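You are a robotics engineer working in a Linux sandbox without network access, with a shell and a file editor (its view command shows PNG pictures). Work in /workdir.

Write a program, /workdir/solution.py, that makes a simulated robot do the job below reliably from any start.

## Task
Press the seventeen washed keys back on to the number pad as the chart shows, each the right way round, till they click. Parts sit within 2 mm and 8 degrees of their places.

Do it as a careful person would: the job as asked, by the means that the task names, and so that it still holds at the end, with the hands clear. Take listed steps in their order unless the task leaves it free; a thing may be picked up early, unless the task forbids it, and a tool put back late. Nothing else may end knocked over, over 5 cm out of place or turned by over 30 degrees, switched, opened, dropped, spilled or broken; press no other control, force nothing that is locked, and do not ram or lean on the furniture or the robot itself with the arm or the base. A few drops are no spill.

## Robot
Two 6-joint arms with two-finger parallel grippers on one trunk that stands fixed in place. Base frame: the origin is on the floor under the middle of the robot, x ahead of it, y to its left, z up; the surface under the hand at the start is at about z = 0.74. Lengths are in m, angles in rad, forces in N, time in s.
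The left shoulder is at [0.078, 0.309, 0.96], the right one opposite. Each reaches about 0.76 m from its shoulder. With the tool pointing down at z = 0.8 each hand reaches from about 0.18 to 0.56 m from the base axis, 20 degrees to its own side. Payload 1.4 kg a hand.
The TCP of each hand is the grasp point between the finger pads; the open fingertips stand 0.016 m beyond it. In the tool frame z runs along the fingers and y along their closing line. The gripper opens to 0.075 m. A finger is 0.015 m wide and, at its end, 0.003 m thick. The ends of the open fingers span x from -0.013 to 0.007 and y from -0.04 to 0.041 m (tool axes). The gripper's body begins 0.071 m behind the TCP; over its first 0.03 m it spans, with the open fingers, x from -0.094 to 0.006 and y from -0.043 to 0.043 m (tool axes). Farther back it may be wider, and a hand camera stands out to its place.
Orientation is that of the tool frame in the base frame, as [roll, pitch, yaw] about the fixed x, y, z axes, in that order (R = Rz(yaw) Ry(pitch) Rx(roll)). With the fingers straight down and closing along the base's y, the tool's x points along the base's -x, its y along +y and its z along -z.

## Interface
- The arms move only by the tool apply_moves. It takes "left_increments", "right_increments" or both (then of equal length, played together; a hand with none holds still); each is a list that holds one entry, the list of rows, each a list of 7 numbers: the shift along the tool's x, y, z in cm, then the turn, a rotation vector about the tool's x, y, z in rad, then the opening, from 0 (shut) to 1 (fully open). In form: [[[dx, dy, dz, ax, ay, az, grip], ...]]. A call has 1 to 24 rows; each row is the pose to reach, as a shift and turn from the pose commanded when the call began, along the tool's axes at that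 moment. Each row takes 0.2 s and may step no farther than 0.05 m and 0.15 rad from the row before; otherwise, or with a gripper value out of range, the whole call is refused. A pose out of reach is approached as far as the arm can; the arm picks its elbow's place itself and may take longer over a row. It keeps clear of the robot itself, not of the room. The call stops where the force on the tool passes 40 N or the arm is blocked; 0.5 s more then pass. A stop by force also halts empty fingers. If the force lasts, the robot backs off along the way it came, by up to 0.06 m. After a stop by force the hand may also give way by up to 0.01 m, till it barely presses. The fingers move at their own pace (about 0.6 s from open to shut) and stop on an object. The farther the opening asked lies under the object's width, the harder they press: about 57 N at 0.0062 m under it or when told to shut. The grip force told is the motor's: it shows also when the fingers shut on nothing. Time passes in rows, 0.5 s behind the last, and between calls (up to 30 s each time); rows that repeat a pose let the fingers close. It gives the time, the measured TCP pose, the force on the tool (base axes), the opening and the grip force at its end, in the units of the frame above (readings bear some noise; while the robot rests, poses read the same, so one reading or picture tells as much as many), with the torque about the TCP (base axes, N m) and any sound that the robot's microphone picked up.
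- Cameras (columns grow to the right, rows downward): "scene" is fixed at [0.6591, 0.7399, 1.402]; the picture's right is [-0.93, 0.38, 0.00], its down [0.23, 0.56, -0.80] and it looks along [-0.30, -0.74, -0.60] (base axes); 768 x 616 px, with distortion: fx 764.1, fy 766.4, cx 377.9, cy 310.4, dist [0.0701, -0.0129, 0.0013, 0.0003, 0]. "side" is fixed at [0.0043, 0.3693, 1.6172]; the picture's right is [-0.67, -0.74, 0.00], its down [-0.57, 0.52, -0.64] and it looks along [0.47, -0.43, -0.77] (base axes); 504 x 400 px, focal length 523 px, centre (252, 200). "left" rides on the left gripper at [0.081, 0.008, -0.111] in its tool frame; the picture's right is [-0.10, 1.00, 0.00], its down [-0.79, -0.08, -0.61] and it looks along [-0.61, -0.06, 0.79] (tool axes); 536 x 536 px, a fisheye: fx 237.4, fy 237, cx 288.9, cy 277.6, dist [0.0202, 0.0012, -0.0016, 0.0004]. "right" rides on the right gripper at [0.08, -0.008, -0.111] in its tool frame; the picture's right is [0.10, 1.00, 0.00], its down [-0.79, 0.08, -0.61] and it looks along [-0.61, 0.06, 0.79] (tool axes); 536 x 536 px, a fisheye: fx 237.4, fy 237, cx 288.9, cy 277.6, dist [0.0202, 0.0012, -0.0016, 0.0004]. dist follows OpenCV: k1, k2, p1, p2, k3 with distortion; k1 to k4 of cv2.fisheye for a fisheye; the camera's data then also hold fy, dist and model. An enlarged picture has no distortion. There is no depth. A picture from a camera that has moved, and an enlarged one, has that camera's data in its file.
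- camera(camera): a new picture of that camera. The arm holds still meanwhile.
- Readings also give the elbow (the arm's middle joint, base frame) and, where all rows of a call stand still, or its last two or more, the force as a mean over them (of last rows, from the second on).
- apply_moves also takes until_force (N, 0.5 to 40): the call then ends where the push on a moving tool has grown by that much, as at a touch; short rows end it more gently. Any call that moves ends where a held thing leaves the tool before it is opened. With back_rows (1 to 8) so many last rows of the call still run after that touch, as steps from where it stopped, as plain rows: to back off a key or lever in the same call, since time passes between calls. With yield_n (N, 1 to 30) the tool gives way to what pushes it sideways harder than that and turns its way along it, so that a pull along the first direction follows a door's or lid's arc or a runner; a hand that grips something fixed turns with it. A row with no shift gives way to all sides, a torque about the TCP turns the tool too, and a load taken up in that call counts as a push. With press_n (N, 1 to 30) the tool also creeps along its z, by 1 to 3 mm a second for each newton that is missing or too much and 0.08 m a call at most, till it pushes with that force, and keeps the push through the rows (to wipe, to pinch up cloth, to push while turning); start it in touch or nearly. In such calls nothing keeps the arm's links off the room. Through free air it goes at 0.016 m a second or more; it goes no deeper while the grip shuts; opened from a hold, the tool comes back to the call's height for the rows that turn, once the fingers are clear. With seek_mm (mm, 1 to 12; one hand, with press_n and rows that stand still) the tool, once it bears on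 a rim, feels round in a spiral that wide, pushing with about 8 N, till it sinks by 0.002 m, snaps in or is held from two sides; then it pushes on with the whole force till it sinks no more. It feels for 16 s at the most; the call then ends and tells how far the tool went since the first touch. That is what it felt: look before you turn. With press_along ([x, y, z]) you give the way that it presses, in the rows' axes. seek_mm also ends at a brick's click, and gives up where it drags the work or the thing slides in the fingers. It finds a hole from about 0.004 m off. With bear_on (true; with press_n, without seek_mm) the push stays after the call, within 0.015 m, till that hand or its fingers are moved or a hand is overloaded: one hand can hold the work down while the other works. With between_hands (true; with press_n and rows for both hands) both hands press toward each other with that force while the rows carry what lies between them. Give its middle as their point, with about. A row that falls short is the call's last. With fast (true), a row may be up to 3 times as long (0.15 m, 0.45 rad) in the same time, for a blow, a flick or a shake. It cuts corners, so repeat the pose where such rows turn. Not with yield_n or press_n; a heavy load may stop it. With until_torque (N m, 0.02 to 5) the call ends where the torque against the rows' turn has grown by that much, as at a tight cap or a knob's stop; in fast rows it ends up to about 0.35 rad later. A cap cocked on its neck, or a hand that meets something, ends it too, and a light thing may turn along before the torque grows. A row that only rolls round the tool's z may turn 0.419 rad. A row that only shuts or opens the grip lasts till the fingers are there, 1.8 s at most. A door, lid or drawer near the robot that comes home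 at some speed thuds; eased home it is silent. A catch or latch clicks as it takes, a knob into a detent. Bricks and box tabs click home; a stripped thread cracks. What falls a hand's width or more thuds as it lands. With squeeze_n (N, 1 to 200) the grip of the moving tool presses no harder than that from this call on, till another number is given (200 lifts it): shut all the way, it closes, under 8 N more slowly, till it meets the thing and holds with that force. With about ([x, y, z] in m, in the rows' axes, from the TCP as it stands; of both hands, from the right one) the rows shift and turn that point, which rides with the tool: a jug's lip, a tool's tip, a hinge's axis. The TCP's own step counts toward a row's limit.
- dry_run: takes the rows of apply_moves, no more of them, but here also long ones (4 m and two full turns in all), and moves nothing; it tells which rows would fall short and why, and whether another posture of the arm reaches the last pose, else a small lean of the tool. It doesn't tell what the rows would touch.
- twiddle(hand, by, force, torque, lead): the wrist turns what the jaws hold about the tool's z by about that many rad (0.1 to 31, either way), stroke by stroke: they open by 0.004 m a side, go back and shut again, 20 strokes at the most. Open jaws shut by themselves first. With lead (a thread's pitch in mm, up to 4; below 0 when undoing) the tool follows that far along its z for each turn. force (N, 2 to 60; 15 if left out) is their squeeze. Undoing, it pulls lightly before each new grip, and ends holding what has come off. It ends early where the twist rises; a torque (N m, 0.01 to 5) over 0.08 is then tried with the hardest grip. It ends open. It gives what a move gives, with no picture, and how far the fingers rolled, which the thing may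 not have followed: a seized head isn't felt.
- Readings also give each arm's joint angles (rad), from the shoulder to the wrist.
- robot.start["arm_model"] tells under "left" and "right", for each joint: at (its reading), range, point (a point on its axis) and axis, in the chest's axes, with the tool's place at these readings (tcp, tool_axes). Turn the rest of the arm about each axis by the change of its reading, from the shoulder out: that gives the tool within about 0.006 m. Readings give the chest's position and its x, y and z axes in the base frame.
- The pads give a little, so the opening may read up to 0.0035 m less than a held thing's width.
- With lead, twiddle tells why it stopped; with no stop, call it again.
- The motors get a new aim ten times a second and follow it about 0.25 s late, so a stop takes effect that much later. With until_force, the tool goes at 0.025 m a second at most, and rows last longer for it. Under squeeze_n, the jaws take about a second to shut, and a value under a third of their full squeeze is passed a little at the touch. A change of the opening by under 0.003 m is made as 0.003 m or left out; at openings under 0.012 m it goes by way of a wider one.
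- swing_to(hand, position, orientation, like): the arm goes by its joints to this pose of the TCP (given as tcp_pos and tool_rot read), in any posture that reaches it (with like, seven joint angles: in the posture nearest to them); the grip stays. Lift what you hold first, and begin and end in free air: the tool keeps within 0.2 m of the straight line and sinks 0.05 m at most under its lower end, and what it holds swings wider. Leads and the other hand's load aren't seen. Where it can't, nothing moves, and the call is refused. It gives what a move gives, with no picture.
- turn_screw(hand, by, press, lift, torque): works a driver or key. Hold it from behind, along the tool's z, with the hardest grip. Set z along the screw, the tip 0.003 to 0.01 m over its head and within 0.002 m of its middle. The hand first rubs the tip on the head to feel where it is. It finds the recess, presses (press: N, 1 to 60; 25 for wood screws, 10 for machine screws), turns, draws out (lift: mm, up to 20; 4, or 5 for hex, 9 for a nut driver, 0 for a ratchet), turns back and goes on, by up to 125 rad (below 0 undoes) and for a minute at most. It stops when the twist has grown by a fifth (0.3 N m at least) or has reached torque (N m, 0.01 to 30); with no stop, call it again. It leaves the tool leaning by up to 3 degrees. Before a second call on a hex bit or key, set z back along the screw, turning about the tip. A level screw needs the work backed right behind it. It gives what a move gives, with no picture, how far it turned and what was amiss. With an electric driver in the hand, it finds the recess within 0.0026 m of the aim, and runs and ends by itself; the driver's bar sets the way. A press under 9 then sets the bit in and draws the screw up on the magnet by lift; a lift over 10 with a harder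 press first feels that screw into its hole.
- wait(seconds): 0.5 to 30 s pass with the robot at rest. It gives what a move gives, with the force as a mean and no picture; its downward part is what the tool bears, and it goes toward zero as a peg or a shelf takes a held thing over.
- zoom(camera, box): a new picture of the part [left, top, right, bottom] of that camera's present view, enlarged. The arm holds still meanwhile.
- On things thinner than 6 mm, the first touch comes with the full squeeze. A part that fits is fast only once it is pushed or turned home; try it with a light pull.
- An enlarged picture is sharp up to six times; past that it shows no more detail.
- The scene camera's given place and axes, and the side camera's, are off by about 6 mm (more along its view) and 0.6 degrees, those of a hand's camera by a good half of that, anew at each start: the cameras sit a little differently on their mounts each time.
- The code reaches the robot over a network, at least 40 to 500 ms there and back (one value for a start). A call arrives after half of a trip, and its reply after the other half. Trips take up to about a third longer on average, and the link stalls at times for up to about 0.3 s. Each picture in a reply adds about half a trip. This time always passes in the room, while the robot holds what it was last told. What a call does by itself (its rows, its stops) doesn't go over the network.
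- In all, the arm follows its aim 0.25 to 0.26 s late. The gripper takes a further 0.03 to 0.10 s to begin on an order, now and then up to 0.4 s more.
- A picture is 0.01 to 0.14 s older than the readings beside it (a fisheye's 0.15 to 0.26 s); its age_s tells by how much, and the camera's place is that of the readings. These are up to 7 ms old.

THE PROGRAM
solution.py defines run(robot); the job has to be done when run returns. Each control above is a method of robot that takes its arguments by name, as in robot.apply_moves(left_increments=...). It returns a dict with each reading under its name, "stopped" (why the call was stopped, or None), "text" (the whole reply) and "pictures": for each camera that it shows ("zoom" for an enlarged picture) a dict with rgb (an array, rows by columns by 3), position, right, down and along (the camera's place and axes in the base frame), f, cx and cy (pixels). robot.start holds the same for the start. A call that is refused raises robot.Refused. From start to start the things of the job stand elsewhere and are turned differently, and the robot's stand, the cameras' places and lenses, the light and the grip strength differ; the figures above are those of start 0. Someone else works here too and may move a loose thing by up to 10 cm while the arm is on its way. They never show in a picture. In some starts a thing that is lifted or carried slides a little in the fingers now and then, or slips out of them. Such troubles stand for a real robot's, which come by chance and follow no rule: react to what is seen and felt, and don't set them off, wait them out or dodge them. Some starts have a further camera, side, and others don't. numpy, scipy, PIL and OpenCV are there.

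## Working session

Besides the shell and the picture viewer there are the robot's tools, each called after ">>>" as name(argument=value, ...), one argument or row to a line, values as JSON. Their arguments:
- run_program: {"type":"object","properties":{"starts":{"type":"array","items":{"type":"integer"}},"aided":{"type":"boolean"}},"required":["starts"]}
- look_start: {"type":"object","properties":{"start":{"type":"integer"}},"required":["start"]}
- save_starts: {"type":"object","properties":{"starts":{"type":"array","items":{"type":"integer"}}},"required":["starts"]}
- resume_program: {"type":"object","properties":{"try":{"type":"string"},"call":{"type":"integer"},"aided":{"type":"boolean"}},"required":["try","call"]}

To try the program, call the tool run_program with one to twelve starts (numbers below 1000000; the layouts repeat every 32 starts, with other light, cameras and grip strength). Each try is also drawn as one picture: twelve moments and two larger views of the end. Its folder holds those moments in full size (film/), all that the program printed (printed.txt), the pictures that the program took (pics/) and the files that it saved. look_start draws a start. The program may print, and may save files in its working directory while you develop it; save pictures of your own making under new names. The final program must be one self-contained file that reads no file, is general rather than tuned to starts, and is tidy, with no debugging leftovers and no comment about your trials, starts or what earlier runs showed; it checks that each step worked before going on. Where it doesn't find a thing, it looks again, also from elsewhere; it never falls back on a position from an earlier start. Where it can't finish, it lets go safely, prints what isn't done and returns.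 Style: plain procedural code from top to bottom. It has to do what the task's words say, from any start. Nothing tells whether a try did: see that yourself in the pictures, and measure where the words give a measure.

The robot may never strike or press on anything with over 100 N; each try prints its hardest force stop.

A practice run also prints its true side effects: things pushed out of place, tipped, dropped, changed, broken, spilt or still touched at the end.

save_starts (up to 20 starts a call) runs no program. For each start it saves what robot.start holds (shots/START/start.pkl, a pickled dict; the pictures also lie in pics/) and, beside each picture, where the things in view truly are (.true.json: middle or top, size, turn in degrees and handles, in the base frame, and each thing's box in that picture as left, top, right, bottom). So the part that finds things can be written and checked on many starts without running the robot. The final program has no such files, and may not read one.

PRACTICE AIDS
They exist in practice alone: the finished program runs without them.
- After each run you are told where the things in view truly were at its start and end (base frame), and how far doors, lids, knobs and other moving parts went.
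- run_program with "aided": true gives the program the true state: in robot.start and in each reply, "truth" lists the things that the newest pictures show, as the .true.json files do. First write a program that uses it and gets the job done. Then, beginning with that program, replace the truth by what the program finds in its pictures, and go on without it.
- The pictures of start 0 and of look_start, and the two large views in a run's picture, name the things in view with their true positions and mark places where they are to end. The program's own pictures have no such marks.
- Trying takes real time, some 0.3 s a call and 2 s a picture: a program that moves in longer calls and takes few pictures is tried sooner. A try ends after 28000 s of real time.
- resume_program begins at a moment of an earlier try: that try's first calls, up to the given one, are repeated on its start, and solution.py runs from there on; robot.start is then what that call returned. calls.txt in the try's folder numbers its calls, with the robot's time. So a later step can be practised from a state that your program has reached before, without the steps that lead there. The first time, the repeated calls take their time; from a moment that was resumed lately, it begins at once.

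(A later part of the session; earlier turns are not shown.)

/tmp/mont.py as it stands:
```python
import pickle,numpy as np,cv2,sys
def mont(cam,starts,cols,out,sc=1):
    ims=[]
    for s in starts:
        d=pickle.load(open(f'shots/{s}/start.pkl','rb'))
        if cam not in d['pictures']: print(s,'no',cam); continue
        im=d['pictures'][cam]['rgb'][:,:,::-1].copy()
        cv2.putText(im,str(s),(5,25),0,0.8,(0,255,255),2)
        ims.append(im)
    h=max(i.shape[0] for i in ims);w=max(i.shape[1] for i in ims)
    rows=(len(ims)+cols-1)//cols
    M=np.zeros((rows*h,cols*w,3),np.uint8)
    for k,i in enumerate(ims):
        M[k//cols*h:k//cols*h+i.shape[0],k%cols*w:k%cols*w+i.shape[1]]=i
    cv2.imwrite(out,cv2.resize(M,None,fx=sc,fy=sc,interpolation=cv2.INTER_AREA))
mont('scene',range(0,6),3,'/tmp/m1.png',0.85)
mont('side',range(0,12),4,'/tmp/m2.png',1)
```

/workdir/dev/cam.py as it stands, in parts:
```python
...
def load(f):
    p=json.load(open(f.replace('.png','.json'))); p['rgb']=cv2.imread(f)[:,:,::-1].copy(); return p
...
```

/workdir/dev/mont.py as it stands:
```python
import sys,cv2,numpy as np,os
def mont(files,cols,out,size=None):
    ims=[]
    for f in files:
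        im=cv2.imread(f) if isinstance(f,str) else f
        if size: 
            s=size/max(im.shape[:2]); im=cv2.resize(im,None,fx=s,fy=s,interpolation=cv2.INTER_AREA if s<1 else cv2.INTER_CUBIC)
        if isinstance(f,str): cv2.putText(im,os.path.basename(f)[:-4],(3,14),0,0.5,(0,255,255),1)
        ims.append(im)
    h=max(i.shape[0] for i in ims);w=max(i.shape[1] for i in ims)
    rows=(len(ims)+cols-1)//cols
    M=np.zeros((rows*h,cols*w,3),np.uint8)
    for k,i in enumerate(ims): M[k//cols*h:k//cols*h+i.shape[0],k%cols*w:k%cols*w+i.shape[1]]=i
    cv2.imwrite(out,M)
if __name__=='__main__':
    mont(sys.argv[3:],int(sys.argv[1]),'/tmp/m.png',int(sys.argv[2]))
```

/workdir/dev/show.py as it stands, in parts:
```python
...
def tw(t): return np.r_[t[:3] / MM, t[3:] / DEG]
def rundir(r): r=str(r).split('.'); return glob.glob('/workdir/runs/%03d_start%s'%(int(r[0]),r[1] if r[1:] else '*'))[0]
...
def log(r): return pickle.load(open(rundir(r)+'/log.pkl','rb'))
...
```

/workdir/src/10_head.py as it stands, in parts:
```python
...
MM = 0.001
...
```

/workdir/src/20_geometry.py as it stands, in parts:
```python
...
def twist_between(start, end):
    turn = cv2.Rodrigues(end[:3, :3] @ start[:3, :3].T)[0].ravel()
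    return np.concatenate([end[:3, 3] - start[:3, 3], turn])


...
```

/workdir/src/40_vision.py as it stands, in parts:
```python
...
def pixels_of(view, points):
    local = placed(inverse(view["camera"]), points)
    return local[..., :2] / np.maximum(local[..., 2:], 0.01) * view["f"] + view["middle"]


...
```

View /tmp/m.png

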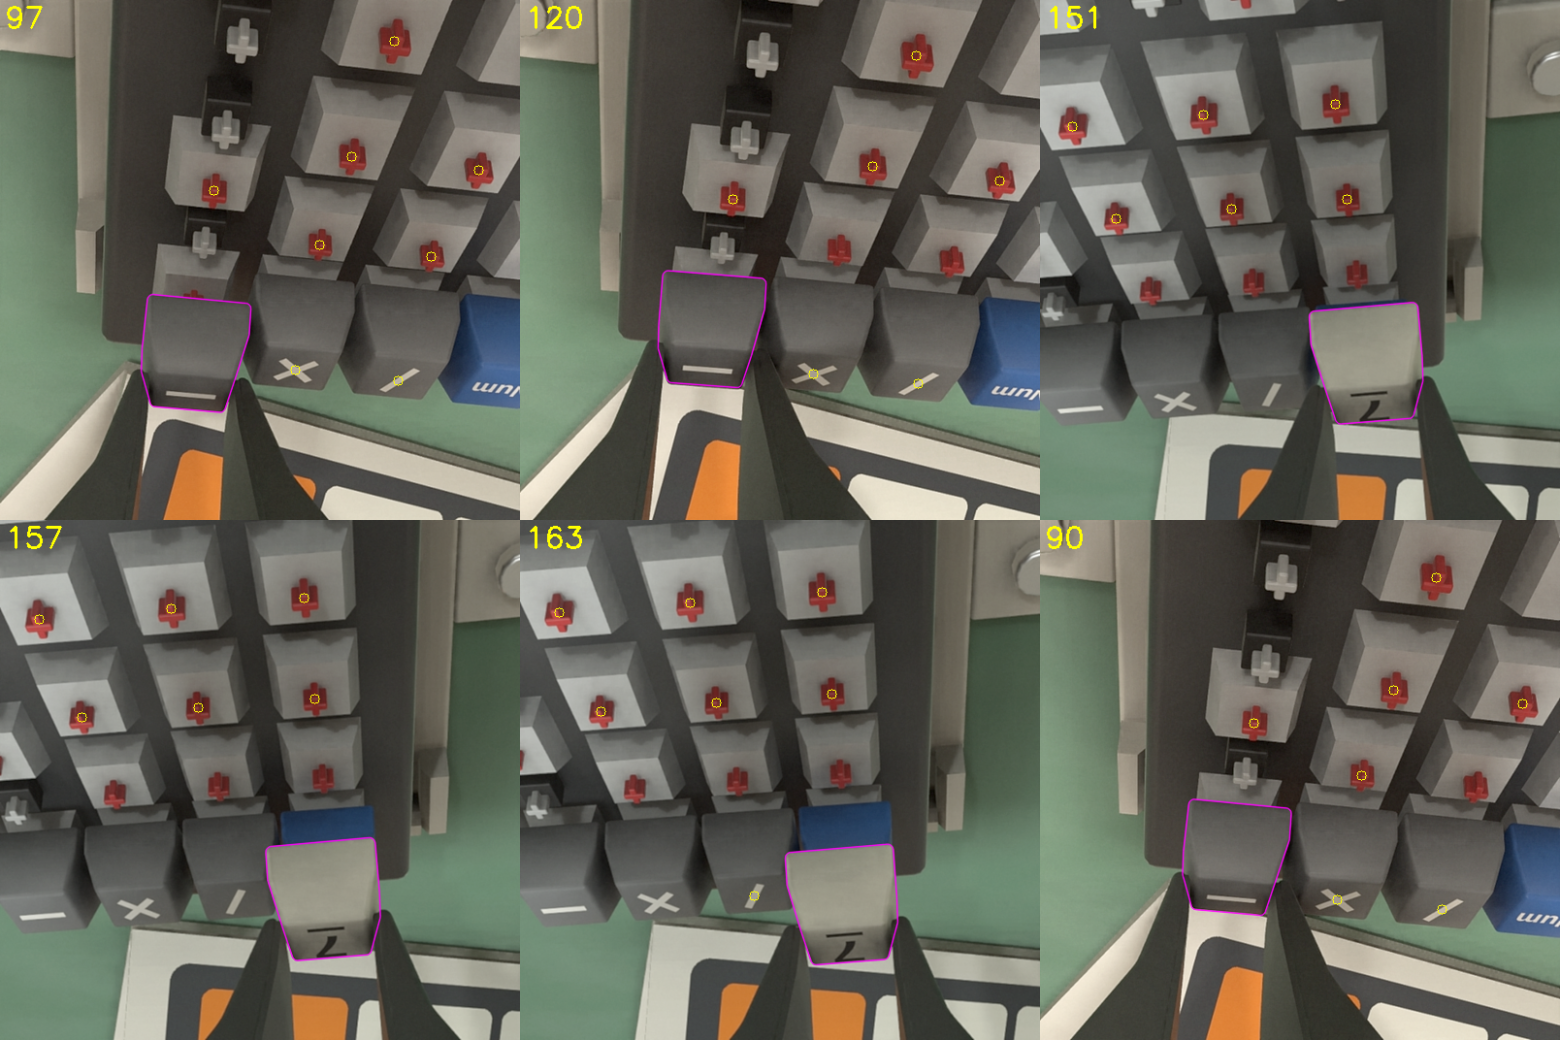

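```bash
cd /workdir && sed -n '/^KEY Num/,/over 120/p' runs/022_start13/dbg.txt | grep -v trim | cut -c1-130 | head -90; cat > /tmp/a.py <<'E'
import sys; sys.path.insert(0,'/workdir/dev')
from show import *
r=sys.argv[1]
L=log(r)
T={e['n']:e['truth'] for e in L if e['tag']=='truth'}
for e in L:
    if e['tag']=='pad' and int(sys.argv[2])<=e['view']['n']<=int(sys.argv[3]):
        v=e['view']; res=e['pixels']-pixels_of(v,e['points'])
        tr=[(t['centre'],t['yaw'],t['tilt']) for t in (T[v['n']] or []) if t['name']=='blue key']
        print(v['n'],e['hand'],len(res),'rms %.2f'%np.sqrt((res**2).mean()),'moved',tw(twist_between(e['before'],v['camera'])),tr)
E
python /tmp/a.py 22.13 0 125
```

```text
KEY Num cost 1.0 ('right', 35) t 151.6 call 78 [ 428.9 -309.8  744.6] -72 0
   see Num 47 [0.97, 0.93] [ 0.3  0.2  1.7  0.  -0.5  0. ]
   see Num 48 [0.94, 0.92] [ 0.6 -0.1 -1.1 -0.4 -0.4 -0.5]
   see Num 49 [0.93, 0.92] [-0.1  0.1  0.1 -0.4 -0.4  0.1]
   held 50 [0.91, 1.0] [-0.1 -0.1  0.2 -0.3 -0.4  0.3] 0.0154 [ 0.2 -0.7  9.1]
   held 51 [0.95, 0.91] [-0.  -0.  -0.   0.3  0.1  0.1] 0.0154 [ 0.2 -0.6  9.1]
   over 51 9 [-0.2 -2.5 21.6 -0.1  0.   0.4]
   held 52 [0.8, 0.95] [-0.   0.   0.  -0.1 -0.1 -0.1] 0.0154 [ 0.2 -0.6  9.1]
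   over 52 10 [-1.2 -0.  10.3  0.3  0.   0. ]
   held 53 [0.77, 0.76] [ 0.  -0.1 -0.   0.4 -0.2  0.1] 0.0154 [ 0.2 -0.5  9.1]
   over 53 10 [-2.3  2.  11.1  1.3  0.1  0. ]
   held 54 [0.94, 0.84] [-0.   0.1 -0.  -0.2  0.1 -0. ] 0.0154 [ 0.2 -0.6  9.2]
   over 54 10 [ 0.2 -0.2  1.2  0.5 -0.7 -0.3]
     press 14 [0.09, -1.11, 11.4] snap 0.0153
   open 0.0183 0.0
   seated 55 [0.93, 0.97] [ 0.   0.1 -0.   0.1 -0.2 -0.6]
KEY / cost 1.7 ('left', 35) t 241.7 call 130 [473.  186.9 745.5] 106 0
   see / 56 [0.98, 0.84] [ 1.2 -1.4  2.   0.7 -0.3 -1.2]
   see / 57 [0.95, 0.79] [-0.1  0.7 -0.5  0.7  0.4  0.3]
   see / 58 [0.94, 0.78] [ 0.1 -0.5 -0.2  0.8  0.7 -0. ]
   held 59 [0.93, 0.82] [-0.2 -0.8  0.1 -0.4 -0.7  0.4] 0.0157 [0.3 2.6 8.6]
   held 60 [0.76, 0.94] [-0.  -0.  -0.1  0.1  0.3 -0.1] 0.0157 [0.3 2.6 8.6]
   over 60 11 [ 1.9  0.4 25.2 -0.1 -0.7 -0.5]
   held 61 [0.81, 0.49] [-0.   0.2 -0.2 -0.7  0.5  0. ] 0.0155 [0.2 2.3 8.9]
   over 61 13 [ 0.1  1.2 10.3  0.9 -0.7  0.1]
   held 62 [0.9, 0.59] [ 0.  -0.1  0.2  0.1 -0.1 -0. ] 0.0155 [0.2 2.4 8.6]
   over 62 12 [ 2.2  2.2 10.8  1.1 -1.1 -0. ]
   held 63 [0.93, 0.58] [-0.  -0.1  0.   0.  -0.2  0.1] 0.0155 [0.3 2.5 8.6]
   over 63 11 [-0.2 -0.   1.5  0.4 -0.2  0.1]
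     press 14 [2.18, -1.86, 10.79]  0.0155
     press 18 [2.29, -1.58, 15.09] snap 0.0155
   open 0.0186 0.4
   seated 64 [0.97, 0.9] [-0.  -0.2  0.1 -0.1  0.2 -0. ]
KEY x cost 0.3 ('right', 30) t 313.3 call 169 [376.8  99.5 746.6] -1 0
   see x 65 [0.97, 0.89] [-5.1 -1.1  2.2  1.1  0.2  0.5]
   see x 66 [0.97, 0.82] [-0.5  0.9 -0.4  0.2  0.  -0.2]
   see x 67 [0.97, 0.88] [ 0.4 -0.7  0.1  0.1 -0.  -0. ]
   held 68 [0.94, 0.8] [-0.4  0.8 -0.3  0.2  1.8  0.7] 0.0157 [ 0.1 -1.6  9. ]
   held 69 [0.98, 0.89] [ 0.1 -0.2  0.   0.4 -0.1 -0.5] 0.0157 [ 0.1 -1.4  8.9]
   over 69 10 [ 0.1  1.3 23.9  0.6 -0.  -0.6]
   held 70 [0.89, 0.72] [ 0.   0.   0.  -0.2 -0.3 -0.2] 0.0157 [ 0.1 -1.4  8.9]
   over 70 10 [-0.7  1.8 10.5  0.3 -0.2 -0.4]
   held 71 [0.96, 0.95] [ 0.  -0.1  0.   0.2  0.  -0.1] 0.0157 [ 0.1 -1.3  8.9]
   over 71 11 [ 0.3 -0.   1.  -0.1 -0.9 -0.4]
     press 14 [-0.09, -0.67, 10.55] snap 0.0157
   open 0.0186 0.1
   seated 72 [0.98, 0.95] [ 0.3 -0.5  1.3  2.8  0.2 -0.6]
KEY - cost inf ('right', 25) t 378.9 call 202 [533.  186.7 745.9] 97 0
  relay cost 2.3
  relay left 5 [320.   0. 740.] -90 0
   see - 73 [0.98, 0.82] [-1.3  2.9  0.3  1.  -0.   0.7]
   see - 74 [0.97, 0.72] [-0.4 -0.1 -0.7  1.3  0.1  0. ]
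   held 75 [0.96, 0.93] [-0.5 -0.2  0.6  0.  -1.5  0. ] 0.0175 [-4.7  0.2  3.8]
KEY - cost 0.3 ('right', 30) t 431.4 call 221 [318.4   1.3 746.4] -90 0
   see - 76 [0.96, 0.88] [ 2.1 -1.4  2.4  0.4 -0.9  0.1]
   see - 77 [0.95, 0.94] [ 0.8  0.  -0.8  0.4 -1.1 -0.2]
   see - 78 [0.94, 0.95] [ 0.  -0.2  0.2  0.3 -1.1 -0. ]
   held 79 [0.86, 0.92] [-0.2  0.   0.1  0.2  0.6 -0.4] 0.0153 [ 0.1 -0.7  9.3]
   held 80 [0.98, 0.8] [-0.   0.1 -0.  -0.2  0.2  0.2] 0.0153 [ 0.1 -0.9  9.3]
   over 80 2 [-1.1 -1.2 20.6 -0.5  0.2  0.6]
   held 81 [0.79, 0.94] [ 0.  -0.  -0.1  0.1 -0.   0. ] 0.0153 [ 0.1 -0.8  9.4]
   over 81 2 [-0.8  0.3  9.   0.1  0.2  0.4]
   held 82 [0.79, 0.86] [ 0.  -0.  -0.   0.3 -0.   0. ] 0.0153 [ 0.1 -0.8  9.4]
   over 82 3 [-0.6  0.8  8.1  0.5  0.2  0.4]
   held 83 [0.82, 0.95] [ 0.  -0.  -0.   0.3 -0.1 -0.1] 0.0153 [ 0.1 -0.7  9.4]
   over 83 3 [ 0.2 -0.3  2.8  0.3  0.1  0.1]
   held 84 [0.82, 0.95] [-0.   0.  -0.   0.1  0.   0.1] 0.0153 [ 0.2 -0.7  9.5]
   over 84 2 [-0.3  0.4  8.2  0.2  0.   0.3]
   held 85 [0.81, 0.93] [ 0.   0.  -0.1  0.2 -0.   0. ] 0.0153 [ 0.1 -0.7  9.5]
   over 85 3 [-0.7 -0.3  6.7  0.2  0.1  0.3]
   held 86 [0.82, 0.9] [ 0.1  0.1 -0.1 -0.1  0.   0. ] 0.0153 [ 0.1 -0.7  9.6]
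   over 86 2 [-0.7  1.5  7.5  0.6  0.   0.4]
   held 87 [0.83, 0.94] [-0.   0.   0.   0.1 -0.1 -0.1] 0.0153 [ 0.2 -0.7  9.6]
   over 87 2 [ 0.1 -0.2  2.6  0.1 -0.2  0.2]
   held 88 [0.81, 0.93] [ 0.   0.  -0.1 -0.   0.  -0. ] 0.0153 [ 0.1 -0.8  9.6]
   over 88 2 [-0.6 -0.4  8.7 -0.   0.   0. ]
   held 89 [0.84, 0.76] [-0.   0.1 -0.   0.   0.1  0.1] 0.0153 [ 0.1 -0.8  9.7]
   over 89 3 [-1.4  2.5  9.   0.6  0.3 -0.1]
   held 90 [0.74, 0.98] [ 0.  -0.  -0.3 -1.1 -0.3 -0.2] 0.0151 [ 0.2 -1.   9.9]
   over 90 1 [-0.2  0.7  2.1 -1.  -0.4 -0.5]
   held 91 [0.75, 0.76] [-0.  -0.  -0.  -0.5 -0.1 -0.1] 0.0151 [ 0.2 -1.1  9.9]
   over 91 2 [ 1.2 -0.8  4.4 -0.8 -0.3 -0.4]
   held 92 [0.78, 0.78] [ 0.  -0.  -0.1 -0.2 -0.  -0. ] 0.0151 [ 0.2 -1.1 10. ]
   over 92 3 [-0.2 -1.3  4.7 -1.1 -0.  -0.2]
   held 93 [0.83, 0.98] [-0.  -0.1  0.1  1.1  0.1  0.2] 0.015 [ 0.2 -0.8  9.9]
   over 93 3 [ 0.  -0.1  2.4  0.2 -0.  -0.1]
   held 94 [0.82, 0.77] [ 0.  -0.  -0.   0.3  0.  -0. ] 0.015 [ 0.1 -0.7  9.9]
   over 94 3 [-0.1 -1.2  5.1  0.2 -0.   0.1]
   held 95 [0.8, 0.78] [-0.   0.   0.   0.3  0.   0.1] 0.015 [ 0.2 -0.7  9.9]
   over 95 3 [-0.9  2.4  5.8  1.4  0.1 -0. ]
3 left 17 rms 0.12 moved [12.  -3.7 -1.3  0.5  3.3 -0.3] [([0.442, -0.299, 0.747], -72.0, 0)]
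4 left 17 rms 0.12 moved [-0.  -1.3  1.2 -0.   0.1 -0.1] [([0.442, -0.299, 0.747], -72.0, 0)]
5 left 17 rms 0.10 moved [ 2.7  1.4  0.8  0.  -0.2  0.2] [([0.442, -0.299, 0.747], -72.0, 0)]
8 right 17 rms 0.09 moved [-24.5 -15.8   3.    1.6  -0.2  -2.1] [([0.442, -0.299, 0.747], -72.0, 0)]
9 right 17 rms 0.09 moved [ 6.1 -2.2  1.9 -0.1  0.1 -0.1] [([0.442, -0.299, 0.747], -72.0, 0)]
10 right 17 rms 0.08 moved [-2.4  3.  -1.2  0.1 -0.5 -0. ] [([0.442, -0.299, 0.747], -72.0, 0)]
51 right 9 rms 0.10 moved [-1.4  0.4 -0.4  0.1  0.   0.1] [([0.53, -0.001, 0.794], -90.0, 0)]
52 right 10 rms 0.15 moved [-0.  -0.9 -0.  -0.  -0.  -0. ] [([0.532, 0.0, 0.782], -90.0, 0)]
53 right 10 rms 0.16 moved [-0.4  0.5 -0.4  0.1 -0.   0. ] [([0.534, 0.001, 0.783], -90.0, 1)]
54 right 10 rms 0.17 moved [ 0.7  0.3  0.5  0.1 -0.1 -0.2] [([0.531, -0.002, 0.773], -90.0, 1)]
55 right 9 rms 0.17 moved [-0.4  0.8  0.1  0.   0.   0.1] [([0.532, -0.001, 0.772], -90.0, 0)]
60 left 11 rms 0.11 moved [ 0.5 -0.3  0.4 -0.   0.  -0.2] [([0.532, -0.001, 0.772], -90.0, 0)]
61 left 13 rms 0.20 moved [ 0.1  0.3  0.5  0.  -0.1 -0.1] [([0.532, -0.001, 0.772], -90.0, 0)]
62 left 12 rms 0.18 moved [-0.1 -0.1 -0.2 -0.  -0.  -0. ] [([0.532, -0.001, 0.772], -90.0, 0)]
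63 left 11 rms 0.14 moved [ 1.2  0.8  1.   0.  -0.2  0.1] [([0.532, -0.001, 0.772], -90.0, 0)]
64 left 12 rms 0.18 moved [ 0.1 -0.7  0.4 -0.1 -0.1 -0.1] [([0.532, -0.001, 0.772], -90.0, 0)]
69 right 10 rms 0.17 moved [-0.5  0.8  0.1 -0.   0.1 -0. ] [([0.532, -0.001, 0.772], -90.0, 0)]
70 right 10 rms 0.19 moved [-0.3  0.4  0.  -0.   0.  -0. ] [([0.532, -0.001, 0.772], -90.0, 0)]
71 right 11 rms 0.30 moved [ 0.2 -0.3  0.5 -0.  -0.   0.2] [([0.532, -0.002, 0.772], -90.0, 0)]
72 right 9 rms 2.42 moved [ 0.5  0.5 -3.   0.  -0.   0. ] [([0.531, -0.002, 0.777], -91.0, 3)]
80 right 9 rms 3.64 moved [-1.9  0.1 -2.8 -0.1  0.5  0.3] [([0.534, -0.003, 0.778], -91.0, 4)]
81 right 6 rms 2.80 moved [-0.2 -0.2 -0.7 -0.   0.1  0.1] [([0.534, -0.003, 0.778], -91.0, 4)]
82 right 7 rms 2.82 moved [-1.6 -0.4 -1.9 -0.1  0.5  0.2] [([0.534, -0.003, 0.778], -91.0, 4)]
83 right 7 rms 3.25 moved [-0.6  0.3 -1.1  0.1  0.2  0.1] [([0.534, -0.002, 0.778], -91.0, 4)]
84 right 8 rms 3.47 moved [-0.4 -0.5 -1.  -0.   0.2  0. ] [([0.534, -0.002, 0.778], -91.0, 4)]
85 right 7 rms 2.26 moved [-1.1 -0.3 -1.8 -0.1  0.4  0.2] [([0.534, -0.002, 0.778], -91.0, 4)]
86 right 8 rms 3.54 moved [ 0.3 -0.2  0.2  0.   0.   0. ] [([0.534, -0.002, 0.778], -91.0, 4)]
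87 right 6 rms 3.17 moved [ 0.  -0.1  0.1  0.1  0.1 -0.1] [([0.534, -0.002, 0.778], -91.0, 4)]
88 right 8 rms 3.17 moved [-0.4 -0.2 -0.7 -0.   0.2 -0. ] [([0.534, -0.002, 0.778], -91.0, 4)]
89 right 7 rms 2.41 moved [-0.7 -0.2 -0.8 -0.   0.3 -0. ] [([0.534, -0.002, 0.778], -91.0, 4)]
90 right 7 rms 2.80 moved [-0.5  0.  -0.5  0.1  0.3 -0.2] [([0.534, -0.002, 0.778], -90.0, 4)]
91 right 7 rms 2.77 moved [-0.4  0.2 -0.4  0.1  0.2 -0.1] [([0.534, -0.002, 0.778], -90.0, 4)]
92 right 7 rms 2.76 moved [-1.  -0.2 -1.1 -0.   0.4 -0.1] [([0.534, -0.002, 0.778], -90.0, 4)]
93 right 6 rms 2.91 moved [ 0.5 -0.3  0.   0.  -0.  -0.1] [([0.534, -0.002, 0.778], -90.0, 4)]
94 right 7 rms 2.93 moved [-0.6  0.  -0.5  0.   0.2 -0. ] [([0.534, -0.002, 0.778], -90.0, 4)]
95 right 6 rms 2.99 moved [-0.6 -0.1 -1.  -0.   0.2 -0.1] [([0.534, -0.002, 0.778], -90.0, 4)]
96 right 6 rms 2.95 moved [ 0.4 -0.4  0.1 -0.   0.  -0.1] [([0.534, -0.002, 0.778], -90.0, 4)]
97 right 8 rms 5.09 moved [-0.2  0.3 -0.8  0.1  0.1  0. ] [([0.534, -0.002, 0.778], -90.0, 4)]
103 right 8 rms 2.16 moved [-1.2 -0.3 -2.1  0.   0.5 -0.2] [([0.534, -0.002, 0.778], -90.0, 4)]
104 right 8 rms 3.58 moved [ 0.1 -0.4 -0.4 -0.   0.1 -0.1] [([0.534, -0.002, 0.778], -90.0, 4)]
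110 right 8 rms 2.26 moved [-0.7 -0.2 -1.8  0.1  0.4 -0.2] [([0.534, -0.002, 0.778], -90.0, 4)]
111 right 8 rms 4.06 moved [-0.2 -0.1 -0.4 -0.   0.2 -0.1] [([0.534, -0.002, 0.778], -90.0, 4)]
117 right 8 rms 2.33 moved [-1.4  0.3 -1.6  0.1  0.5  0. ] [([0.534, -0.002, 0.778], -90.0, 4)]
118 right 8 rms 2.43 moved [-0.3 -0.1 -0.3  0.   0.1  0. ] [([0.534, -0.002, 0.778], -90.0, 4)]
119 right 6 rms 3.13 moved [-0.1 -0.1  0.1  0.   0.2 -0.2] [([0.535, -0.002, 0.778], -90.0, 4)]
120 right 6 rms 3.43 moved [ 0.5  0.4  0.4  0.1 -0.1  0.2] [([0.534, -0.003, 0.778], -91.0, 4)]
```

```bash
cd /workdir && cat > dev/padmove.py <<'E'
import sys; sys.path.insert(0,'/workdir/dev')
from show import *
for r in sys.argv[1:]:
    L=log(r); last=None; out=[]
    for e in L:
        if e['tag']=='truth':
            for t in e['truth'] or []:
                if t['name']=='blue key':
                    c=np.array(t['centre'])
                    if last is None:
                        if abs(c[2]-.772)<.0005: last=c
                    elif np.abs(c-last).max()>.0015: out.append((e['n'],((c-last)*1000).round().tolist(),t['tilt'])); last=c
    print(r,out)
E
python dev/padmove.py 22.{5..16}; grep -n -B12 -A3 "seated 1[2-3][0-9]" runs/022_start10/dbg.txt | grep -v trim| cut -c1-130 | head -5
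```

```text
22.5 []
22.6 []
22.7 []
22.8 []
22.9 []
22.10 [(68, [-2.0, 0.0, 6.0], 3), (69, [3.0, 0.0, -6.0], 0), (94, [-2.0, 0.0, 4.0], 3), (95, [1.0, 0.0, -4.0], 0), (110, [-2.0, 0.0, 4.0], 2), (111, [1.0, 1.0, -4.0], 0), (137, [1.0, -1.0, 4.0], 0), (138, [0.0, 0.0, -4.0], 0), (178, [-1.0, -1.0, 5.0], 4), (179, [0.0, 1.0, -5.0], 0), (213, [-3.0, 0.0, 2.0], 4), (214, [-4.0, 1.0, 0.0], 4)]
22.11 []
22.12 []
22.13 [(72, [-1.0, -1.0, 5.0], 3), (73, [3.0, -1.0, 1.0], 4), (146, [-2.0, -1.0, 2.0], 5), (202, [0.0, 3.0, -8.0], 0)]
22.14 [(96, [-1.0, 0.0, 5.0], 3), (97, [1.0, 0.0, -5.0], 0)]
22.15 []
22.16 [(136, [-1.0, 0.0, 5.0], 2), (137, [1.0, 0.0, -5.0], 0)]
232-   held 124 [0.92, 0.64] [ 0.1  0.1 -0.   0.1  0.1 -0.1] 0.0157 [ 0.1 -1.   8.6]
233-   over 124 11 [ 0.4  2.2 23.4  0.5  0.2 -0.1]
234-   held 125 [0.96, 0.8] [-0.  -0.  -0.1 -0.3 -0.1  0.1] 0.0157 [ 0.2 -1.   8.7]
235-   over 125 11 [ 0.5  0.6  7.4 -0.4 -0.2  0. ]
237-   held 126 [0.96, 0.91] [-0.  -0.  -0.  -0.2  0.1  0. ] 0.0157 [ 0.2 -1.   8.8]
```

```bash
cd /workdir && grep -B4 -E "seated (68|94|110|137|178|213) " runs/022_start10/dbg.txt | cut -c1-130; grep -B4 -E "seated (96) " runs/022_start14/dbg.txt;  grep -B4 -E "seated (136) " runs/022_start16/dbg.txt; python dev/show.py 22.10 3 520 67 68 94 136 137 213; grep -h -B1 "   open" runs/022_start*/dbg.txt | grep -v '^--' | paste - - | awk '{printf "%.1f/%.1f/%s ", $(NF-3)*1000, ($(NF-1)-$(NF-3))*1000, $NF}'
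```

```text
   over 67 10 [ 0.3 -0.6  1.2 -1.2 -0.5 -0.1]
     press 14 [-0.4, -0.58, 10.29]  0.0157
     press 18 [2.24, 0.62, 14.74] snap 0.0157
   open 0.0186 0.0
   seated 68 [0.98, 0.84] [ 0.2 -0.2  1.9  2.9  0.1 -0.3]
--
   over 93 11 [ 0.3 -0.7  1.5 -0.5 -0.4 -0.1]
     press 14 [0.14, -0.01, 10.31]  0.0157
     press 18 [-0.1, -0.19, 14.51] snap 0.0157
   open 0.0174 0.1
   seated 94 [0.92, 0.94] [-0.1 -0.9  1.6  1.1  2.7  0.5]
--
   over 109 11 [ 0.3 -0.6  1.5 -0.2 -0.6  0.2]
     press 14 [0.52, -0.04, 9.1]  0.0159
     press 18 [2.4, 0.71, 14.83] snap 0.0157
   open 0.0191 0.0
   seated 110 [0.91, 0.99] [ 0.  -0.1  1.   3.7  0.4  0.1]
--
   over 136 11 [ 0.1 -0.6  1.4 -0.4 -0.1 -0.1]
     press 14 [0.3, -0.06, 9.96]  0.0157
     press 18 [0.06, 0.06, 14.43] snap 0.0154
   open 0.0183 0.1
   seated 137 [0.93, 0.88] [ 0.  -0.3  0.2  0.2  0.  -0.3]
--
   over 177 9 [ 0.  -0.7  1.4 -0.2 -0.2  0.3]
     press 14 [0.1, 0.04, 10.07]  0.0157
     press 18 [0.28, 0.34, 14.81] snap 0.0154
   open 0.0174 0.1
   seated 178 [0.92, 0.87] [-0.1 -1.5  1.5  0.2  4.   0.5]
   held 95 [0.95, 0.87] [ 0.  -0.  -0.1 -0.2  0.   0.1] 0.0158 [ 0.1 -1.   8.8]
   over 95 8 [ 0.2 -0.2  1.  -0.4 -0.6 -0.6]
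     press 14 [2.71, 1.38, 12.12] snap 0.0155
   open 0.0185 0.1
   seated 96 [0.96, 0.83] [ 0.4 -0.7  2.1  2.3  0.1 -0.9]
   over 135 10 [ 0.  -0.4  1.3 -0.3  0.3 -0.1]
     press 14 [1.45, -1.19, 10.75]  0.0158
     press 18 [0.56, -0.09, 14.84] snap 0.0157
   open 0.0173 0.1
   seated 136 [0.95, 0.87] [-0.1 -0.2  0.8  2.2  1.7  0. ]
15.9/3.2/0.0 15.4/2.9/0.1 15.7/2.9/0.0 15.4/3.2/0.1 15.7/1.7/0.1 15.7/3.4/0.0 15.7/2.9/0.0 15.4/2.9/0.1 15.7/2.9/0.0 15.4/3.4/0.0 15.7/2.9/0.1 15.4/2.0/0.1 15.7/2.0/0.1 35.1/3.2/0.1 15.7/2.9/0.1 15.7/3.9/0.1 15.7/2.8/0.1 15.0/2.8/0.0 15.4/3.1/0.1 15.0/3.2/0.1 15.7/2.8/0.7 15.0/3.2/0.4 15.0/3.2/0.0 15.0/2.8/0.1 15.0/3.2/0.1 15.4/3.1/0.0 15.4/3.1/0.1 15.0/3.2/0.1 33.9/3.2/0.0 15.4/3.1/0.2 15.1/3.3/0.0 15.5/2.9/0.0 15.5/2.9/0.5 14.8/3.2/0.0 15.5/3.2/0.0 15.5/2.9/0.1 15.1/3.3/0.1 15.1/3.3/0.2 15.1/3.3/0.0 15.1/3.3/0.1 15.5/2.9/0.1 15.5/2.1/0.1 34.6/2.8/0.0 15.1/3.3/0.1 15.1/3.3/0.0 15.3/3.0/0.0 15.5/3.1/0.4 15.7/2.9/0.1 15.5/3.0/0.0 15.4/2.9/0.1 15.8/1.8/0.1 15.4/2.9/0.2 15.3/3.0/0.1 15.8/3.0/0.1 15.5/3.0/0.1 16.1/2.9/0.1 15.5/2.0/0.0 14.9/3.3/0.0 15.2/3.3/0.0 15.2/3.0/0.1 15.5/3.0/0.1 15.2/3.0/0.1 15.2/3.0/0.2 15.5/3.0/0.0 15.2/3.0/0.0 15.2/3.3/0.7 15.2/3.3/0.5 15.2/3.0/0.0 15.5/3.3/0.1 15.5/2.3/0.0 15.5/1.7/0.1 34.7/2.9/0.1 15.8/3.0/0.0 16.0/3.0/0.1 15.2/3.0/0.0 15.6/3.0/0.1 16.0/2.6/0.1 15.6/3.0/0.0 15.2/3.0/0.2 15.6/2.6/0.2 15.6/3.0/0.1 15.6/2.3/0.2 15.6/3.0/0.2 15.6/2.6/0.0 15.6/3.0/0.0 15.6/1.9/0.1 15.6/1.9/0.0 35.0/3.0/0.0 15.2/4.2/0.0 15.2/3.0/0.0 15.6/3.0/0.1 15.2/3.0/0.1 15.4/3.1/0.6 15.5/3.1/0.1 15.8/3.1/0.3 15.4/3.0/0.1 15.5/3.1/0.8 15.9/3.0/0.1 15.7/1.6/0.1 15.9/2.9/0.1 15.2/3.0/0.1 15.8/3.0/0.0 15.9/2.8/0.0 15.3/3.2/0.2 15.3/3.2/0.1 14.8/3.1/0.0 15.3/3.2/0.1 15.1/3.1/0.0 15.6/2.1/0.0 15.1/3.1/0.0 15.3/2.9/0.0 15.6/2.9/0.1 15.1/3.1/0.1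 15.3/3.2/0.0 15.3/1.9/0.0 15.3/2.1/0.1 34.6/3.1/0.0 15.3/3.2/0.4 15.6/3.1/0.1 15.5/3.2/0.0 15.5/3.2/0.3 14.9/3.2/0.0 15.3/3.2/0.2 15.3/3.2/0.1 15.1/3.2/0.1 15.3/3.0/0.0 15.5/3.0/0.3 15.3/3.2/0.2 15.3/3.2/0.0 15.5/3.0/0.0 15.3/2.3/0.0 15.5/2.1/0.1 15.5/3.0/0.0 15.5/3.2/0.1 15.7/2.9/0.1 15.1/3.2/0.1 15.7/2.9/0.1 15.4/3.2/0.2 15.7/2.9/0.0 15.4/3.2/0.3 15.4/2.9/0.0 15.7/3.1/0.2 15.4/3.2/0.1 15.4/2.9/0.6 15.1/3.2/0.1 15.7/2.9/0.0 15.7/3.1/0.7 15.7/2.3/0.0 34.8/3.2/0.1 15.1/2.9/0.0 14.8/2.9/0.1 15.5/3.2/0.0 15.5/3.2/0.3 15.1/3.2/0.1 14.9/3.2/0.1 15.3/3.2/0.1 15.3/2.1/0.0 15.3/3.0/0.0 14.9/3.2/0.0 15.3/3.2/0.4 15.3/3.2/0.0 15.3/3.0/0.1 15.1/3.0/0.0 15.3/3.2/0.6 34.9/2.9/0.0 15.3/3.2/0.3 15.1/3.1/0.0 15.6/3.1/0.0 15.6/2.9/0.1 15.3/2.9/0.1 15.6/3.1/0.6 15.3/3.2/0.0 15.6/1.8/0.1 15.3/3.2/0.4 15.3/2.9/0.0 15.3/2.9/0.1 
```

View /tmp/m.png

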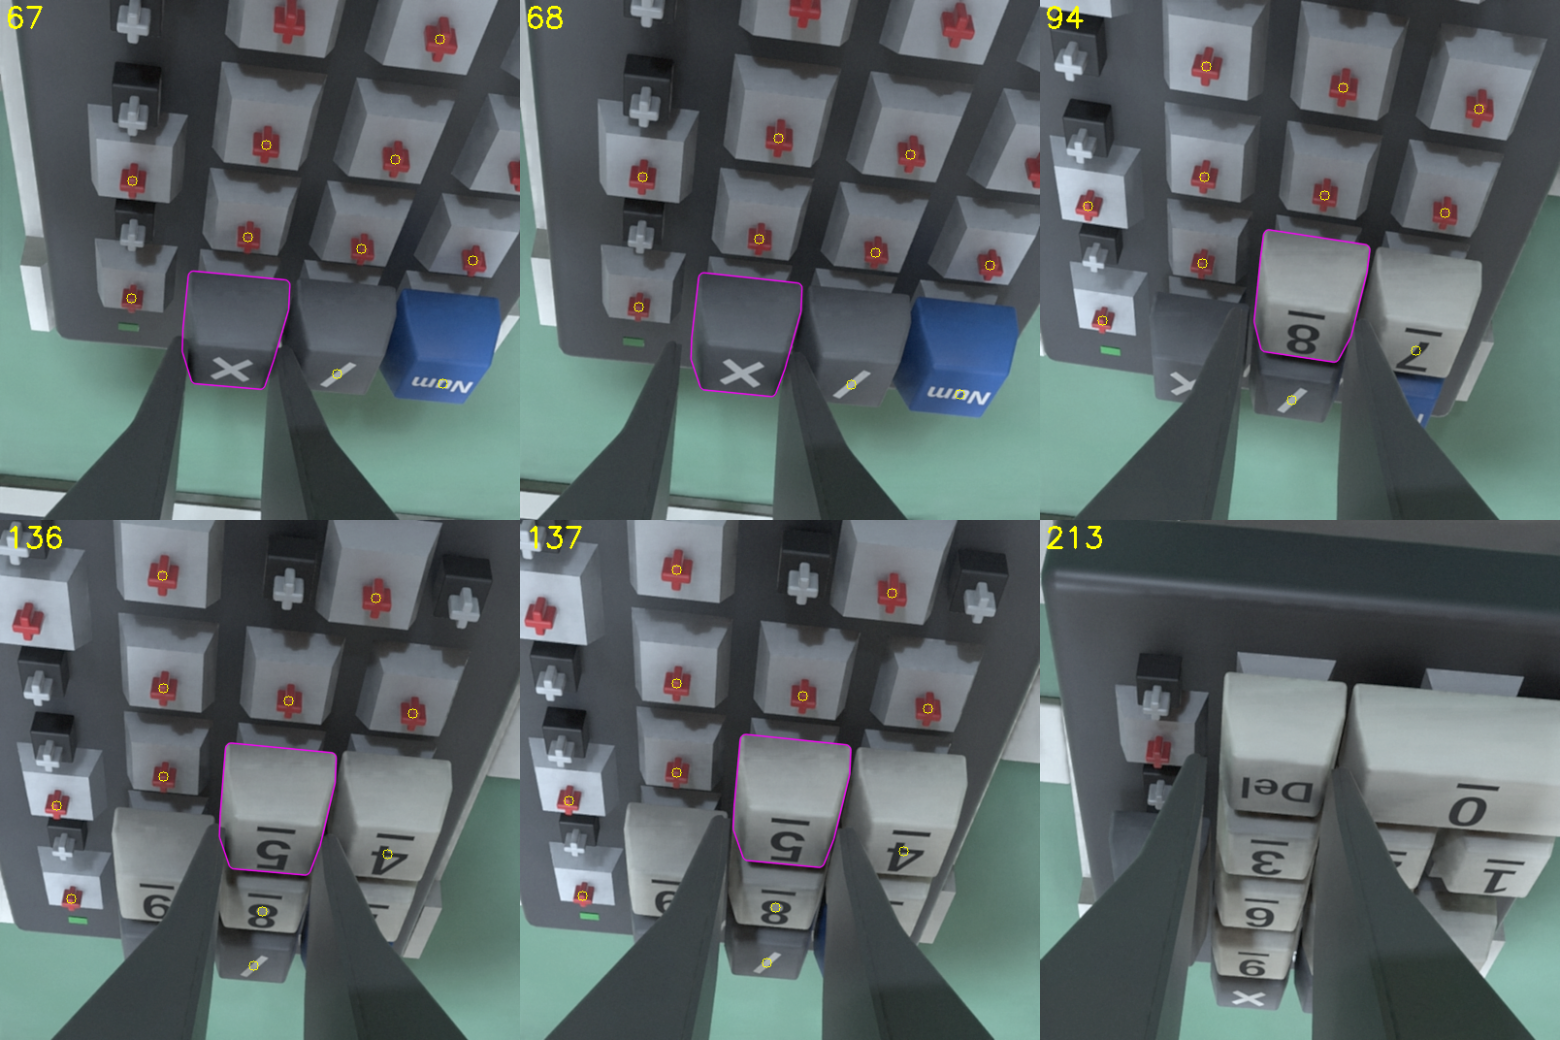

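```bash
cd /workdir
sed -n '/^KEY +/,/^KEY 1/p' runs/022_start16/dbg.txt | grep -E "KEY|over|press|seated|ASIDE" | cut -c1-100 | head -60; grep seated runs/022_start16/dbg.txt | sed -n 7p
cat > /tmp/b.py <<'E'
import sys; sys.path.insert(0,'/workdir/dev')
from show import *
rows=[]
for s in range(5,17):
    S=pickle.load(open(rundir('22.%d'%s)+'/sends.pkl','rb'))
    for e in S:
        if e['by']=='trim':
            j0=e['m0']-e['play']*np.tanh((e['a0']-e['m0'])/.003); j1=e['m1']-e['play']*np.tanh((e['aims'][-1]-e['m1'])/.003)
            turns=e['aims'][2]-e['aims'][0]
            if np.abs(j1-j0).max()<.03: rows.append((s,e['hand']=='left',*turns,*(j1-j0),*(e['aims'][1]-j0),*j0))
R=np.array(rows); T=R[:,2:8]/MM; D=R[:,8:14]/MM; P=R[:,14:20]/MM; Q=R[:,20:26]
print(len(R))
for j in range(6):
    z=T[:,j]==0
    print('joint',j,'unintended: rms %.2f  >1mrad %.2f'%(D[z,j].std(),(abs(D[z,j])>1).mean()))
    for sg in (-1,1):
        for lo,hi in ((0,1),(1,2),(2,4),(4,8),(8,21)):
            m=(T[:,j]*sg>lo)&(T[:,j]*sg<=hi)
            if m.sum()>10: print('   ',sg,lo,hi,m.sum(),'got',np.percentile(D[m,j]*sg,[10,25,50,75,90]))
for lo,hi in ((.4,1),(1,1.3),(1.3,1.6),(1.6,1.9),(1.9,2.2),(2.2,3)):
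    m=(Q[:,2]>lo)&(Q[:,2]<=hi); print('elbow',lo,hi,m.sum(),'err rms',np.sqrt(((D-T)[m]**2).mean(0)))
E
python /tmp/b.py
```

```text
KEY + cost 2.3 ('left', 30) t 1078.5 call 585 [619.3 269.1 746.4] -50 0
   over 157 9 [-0.9 -0.6 21.3 -0.4  0.1  0.1]
   over 158 8 [ 1.3  2.6 13.5  0.3 -0.2  0.1]
   over 159 8 [ 2.9  2.6 13.3  0.2 -0.7 -0.2]
   over 160 8 [ 2.8  2.3 12.6  0.4 -0.7 -0.1]
   over 161 8 [ 2.6  2.5 12.3  0.5 -0.4 -0. ]
   over 162 9 [ 7.9  0.1  4.7  1.6 -0.8 -0.9]
   over 163 8 [ 2.6  2.1 12.5  1.8 -0.7 -0. ]
   over 164 8 [ 2.8  2.1 11.9  2.  -0.4  0.1]
   over 165 8 [ 3.1  2.1 11.8  2.1 -0.3  0.1]
   over 166 8 [ 3.   2.3 11.6  2.2  0.2  0.3]
   over 167 8 [ 8.5  0.1  3.7 -0.2  0.6 -1. ]
   over 168 8 [ 3.1  2.2 11.9  0.5 -0.7 -0.4]
   over 169 8 [ 3.8  2.  11.2  1.3 -0.7 -0.4]
   over 170 8 [ 4.   2.  10.8  1.6 -0.1 -0.2]
   over 171 8 [ 4.1  1.9 10.6  1.6  0.3 -0.1]
   over 172 8 [ 8.5  0.6  3.9  1.2  1.  -0.5]
   over 173 9 [ 7.2  0.6  7.3 -0.2 -1.2 -0.9]
   over 174 9 [ 6.5 -0.5  7.8  2.5  0.8 -0.7]
   over 175 9 [ 5.2 -0.5  8.9  4.2  2.9 -0.4]
   over 176 9 [ 3.5  0.2 10.1  5.3  4.7  0.2]
   over 177 9 [ 8.2 -1.8  3.5  2.6  5.4 -0.3]
   over 178 8 [ 4.8 -0.4 10.4 -0.2 -0.9 -0.6]
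   over 179 8 [ 4.   2.3 10.8  0.5 -0.1 -0. ]
   over 180 8 [ 4.1  2.3 10.7  0.4  0.6  0.3]
   over 181 9 [ 4.3  2.3 10.4  1.5  0.9  0.4]
   over 182 8 [ 8.5 -0.2  3.5 -0.1  2.  -0.4]
   over 183 9 [ 4.3  0.3 10.6  1.1 -0.9 -0.6]
   over 184 9 [ 3.3  0.5 11.   1.8  0.2 -0.2]
   over 185 9 [ 3.5 -0.6 10.9  2.3  0.6 -0.2]
   over 186 9 [ 3.2 -0.5 11.2  4.1  1.2  0.2]
   over 187 7 [8.5 2.  2.8 1.7 1.8 0.2]
  SET ASIDE + 0.0146
KEY + cost 0.1 ('left', 25) t 1591.5 call 907 [358.5   1.9 749.1] -89 0
   over 193 8 [-2.7  1.  21.9 -0.2  0.5  0.3]
   over 194 8 [ 1.9  2.6 12.9  1.4 -0.6 -0.1]
   over 195 8 [ 8.4 -0.1  3.9  0.2 -0.4 -1.1]
   over 196 8 [ 5.4  0.6  9.7  0.6 -0.8 -0.4]
   over 197 8 [ 3.7  1.1 10.7  3.7  1.7 -0.2]
   over 198 8 [ 3.4  1.5 10.9  4.1  2.4  0.4]
   over 199 8 [ 2.8  1.6 11.1  4.4  3.1  0.1]
   over 200 8 [ 8.3 -1.7  3.8  2.3  3.4 -0.7]
   over 201 8 [ 6.5 -0.7  8.5  0.2 -1.1 -0.7]
   over 202 8 [ 5.4  1.   9.3  2.5  1.  -0.4]
   over 203 8 [ 3.9  2.  10.5  3.7  2.9  0.3]
   over 204 8 [ 3.6  2.1 10.6  4.2  3.6  0.3]
   over 205 8 [ 8.3 -0.1  3.7  3.   4.4 -0.3]
   over 206 8 [ 4.7  0.4 10.5  0.5 -1.  -0.4]
   over 207 8 [ 2.7  1.  11.4  3.7  2.1  0.2]
   over 208 8 [ 2.3  1.3 11.4  4.3  2.7  0.3]
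   over 209 9 [ 3.7 -1.9  3.4  0.1  4.3  0.5]
   over 210 9 [-1.1 -1.3  5.5  0.2  0.2  0.4]
   over 211 9 [-0.1 -0.5  2.6 -3.1 -1.1  0.9]
  SET ASIDE + 0.0147
KEY + cost 0.1 ('left', 25) t 1914.6 call 1107 [358.7   2.6 749.2] -89 0
   over 217 9 [-2.8  0.  23.2  0.2  0.4  0.4]
   over 218 8 [-1.3 -1.   7.4 -0.5  0.1  0.3]
   over 219 8 [-0.5  1.4  7.1  1.1  0.   0.6]
   over 220 8 [ 1.9  0.4  6.4 -0.1 -0.6  0.2]
   over 221 9 [ 1.3  0.   5.5 -0.2 -0.5  0.3]
   seated 114 [0.93, 0.91] [-0.  -0.2  0.3  0.6  0.2 -0.1]
5568
joint 0 unintended: rms 1.57  >1mrad 0.36
joint 1 unintended: rms 0.45  >1mrad 0.05
    -1 0 1 344 got [-0.2  0.1  0.4  1.3  3.4]
    -1 1 2 449 got [-0.2  0.   0.4  1.4  5. ]
    -1 2 4 385 got [-0.2  0.2  1.   4.8  9.8]
    -1 4 8 187 got [ 0.3  1.6  7.6 14.2 18.7]
    -1 8 21 104 got [ 0.4 10.  16.9 22.4 26.8]
    1 0 1 210 got [-0.1  0.1  0.6  1.7  4.4]
    1 1 2 299 got [-0.2  0.1  0.5  1.8  3.5]
    1 2 4 357 got [-0.1  0.2  1.2  3.6  6.7]
    1 4 8 316 got [ 0.3  1.7  5.3  8.2 11.9]
    1 8 21 354 got [-2.5  0.3  9.3 15.9 23.1]
joint 2 unintended: rms 2.27  >1mrad 0.16
joint 3 unintended: rms 1.07  >1mrad 0.12
    -1 0 1 197 got [-0.2  0.   0.6  3.1  5.8]
    -1 1 2 747 got [-0.2  0.   0.6  3.1  6.9]
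    -1 2 4 1004 got [-0.1  0.1  0.8  3.7  7.3]
    -1 4 8 514 got [ 0.1  1.6  4.8  7.9 11.2]
    -1 8 21 392 got [-4.   0.2  6.8 12.1 17.1]
    1 0 1 134 got [-0.2  0.1  1.2  3.3  5.3]
    1 1 2 330 got [-0.2  0.2  1.6  3.8  5.8]
    1 2 4 483 got [-0.   0.6  2.2  5.1  8.1]
    1 4 8 380 got [ 0.2  1.7  4.8  8.2 10.8]
    1 8 21 184 got [-0.3  2.3  7.5 11.9 16.3]
joint 4 unintended: rms 1.24  >1mrad 0.14
    -1 0 1 11 got [0.1 0.3 0.8 2.9 3.6]
    -1 1 2 368 got [0.  0.7 1.8 3.1 4.4]
    -1 2 4 728 got [0.2 1.5 3.1 4.6 5.8]
    -1 4 8 603 got [1.  3.  5.1 6.7 8.5]
    -1 8 21 268 got [ 2.1  6.9 10.2 15.5 21. ]
    1 0 1 13 got [-0.  -0.   0.2  0.7  1.7]
    1 1 2 426 got [-0.   0.3  1.5  3.6  5.5]
    1 2 4 864 got [-0.   0.7  2.3  4.7  6.8]
    1 4 8 773 got [0.2 1.3 3.9 6.7 8.9]
    1 8 21 400 got [ 0.4  1.6  4.5  9.6 13.4]
joint 5 unintended: rms 0.89  >1mrad 0.10
elbow 0.4 1 130 err rms [ 1.3 12.5 11.7 12.8  3.9  0.6]
elbow 1 1.3 1469 err rms [1.1 2.2 1.6 3.9 3.5 0.6]
elbow 1.3 1.6 1505 err rms [1.6 3.8 1.6 5.5 5.5 1. ]
elbow 1.6 1.9 1373 err rms [1.9 5.9 1.5 6.5 3.1 1.2]
elbow 1.9 2.2 584 err rms [1.6 4.2 0.6 3.3 3.1 0.6]
elbow 2.2 3 503 err rms [1.8 6.9 0.6 3.3 2.5 0.7]
```

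```bash
cd /workdir && python dev/show.py 22.16 3 520 158 161 162 211 222 226; sed -n '/over 157/,/over 163/p' runs/022_start16/dbg.txt | cut -c1-150;  sed -n '/over 221/,/^KEY 1/p' runs/022_start16/dbg.txt | cut -c1-150
```

```text
   over 157 9 [-0.9 -0.6 21.3 -0.4  0.1  0.1]
   held 158 [0.98, 0.76] [-0.  -0.  -0.  -0.1  0.1  0. ] 0.0154 [-0.2 -0.8  8.9]
   over 158 8 [ 1.3  2.6 13.5  0.3 -0.2  0.1]
     trim 5 1.26 -> 0.43
   held 159 [0.98, 0.87] [-0.   0.  -0.  -0.  -0.1 -0. ] 0.0154 [-0.1 -0.8  8.9]
   over 159 8 [ 2.9  2.6 13.3  0.2 -0.7 -0.2]
     trim 10 1.03 -> 0.42
   held 160 [0.98, 0.91] [ 0.  -0.  -0.   0.1 -0.   0. ] 0.0154 [-0.1 -0.8  8.9]
   over 160 8 [ 2.8  2.3 12.6  0.4 -0.7 -0.1]
     trim 4 1.06 -> 0.34
   held 161 [0.98, 0.89] [ 0.   0.  -0.  -0.1  0.  -0. ] 0.0154 [-0.2 -0.8  9. ]
   over 161 8 [ 2.6  2.5 12.3  0.5 -0.4 -0. ]
     trim 1 0.79 -> 0.41
   held 162 [0.94, 0.71] [-0.  -0.3 -0.4  1.4 -0.1 -0.4] 0.0153 [-0.1 -0.2  9.4]
   over 162 9 [ 7.9  0.1  4.7  1.6 -0.8 -0.9]
   held 163 [0.98, 0.9] [-0.   0.2  0.5  1.1 -0.   0.2] 0.0153 [-0.1 -0.3  8.9]
   over 163 8 [ 2.6  2.1 12.5  1.8 -0.7 -0. ]
   over 221 9 [ 1.3  0.   5.5 -0.2 -0.5  0.3]
     trim 5 1.14 -> 0.31
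   held 222 [0.97, 0.9] [ 0.  -0.  -0.   0.1 -0.2 -0.1] 0.0153 [-0.   0.1  8.9]
   over 222 9 [-0.2 -0.3  1.2 -0.2 -0.2  0.4]
     press 14 [2.53, -1.68, 11.95] snap 0.0152
   open 0.0182 0.1
   seated 223 [0.99, 0.92] [-0.  -0.6  0.5 -0.2 -0.1  0.1]
KEY 1 cost inf ('left', 15) t 2031.9 call 1182 [ 449.3 -291.4  745.5] -65 0
```

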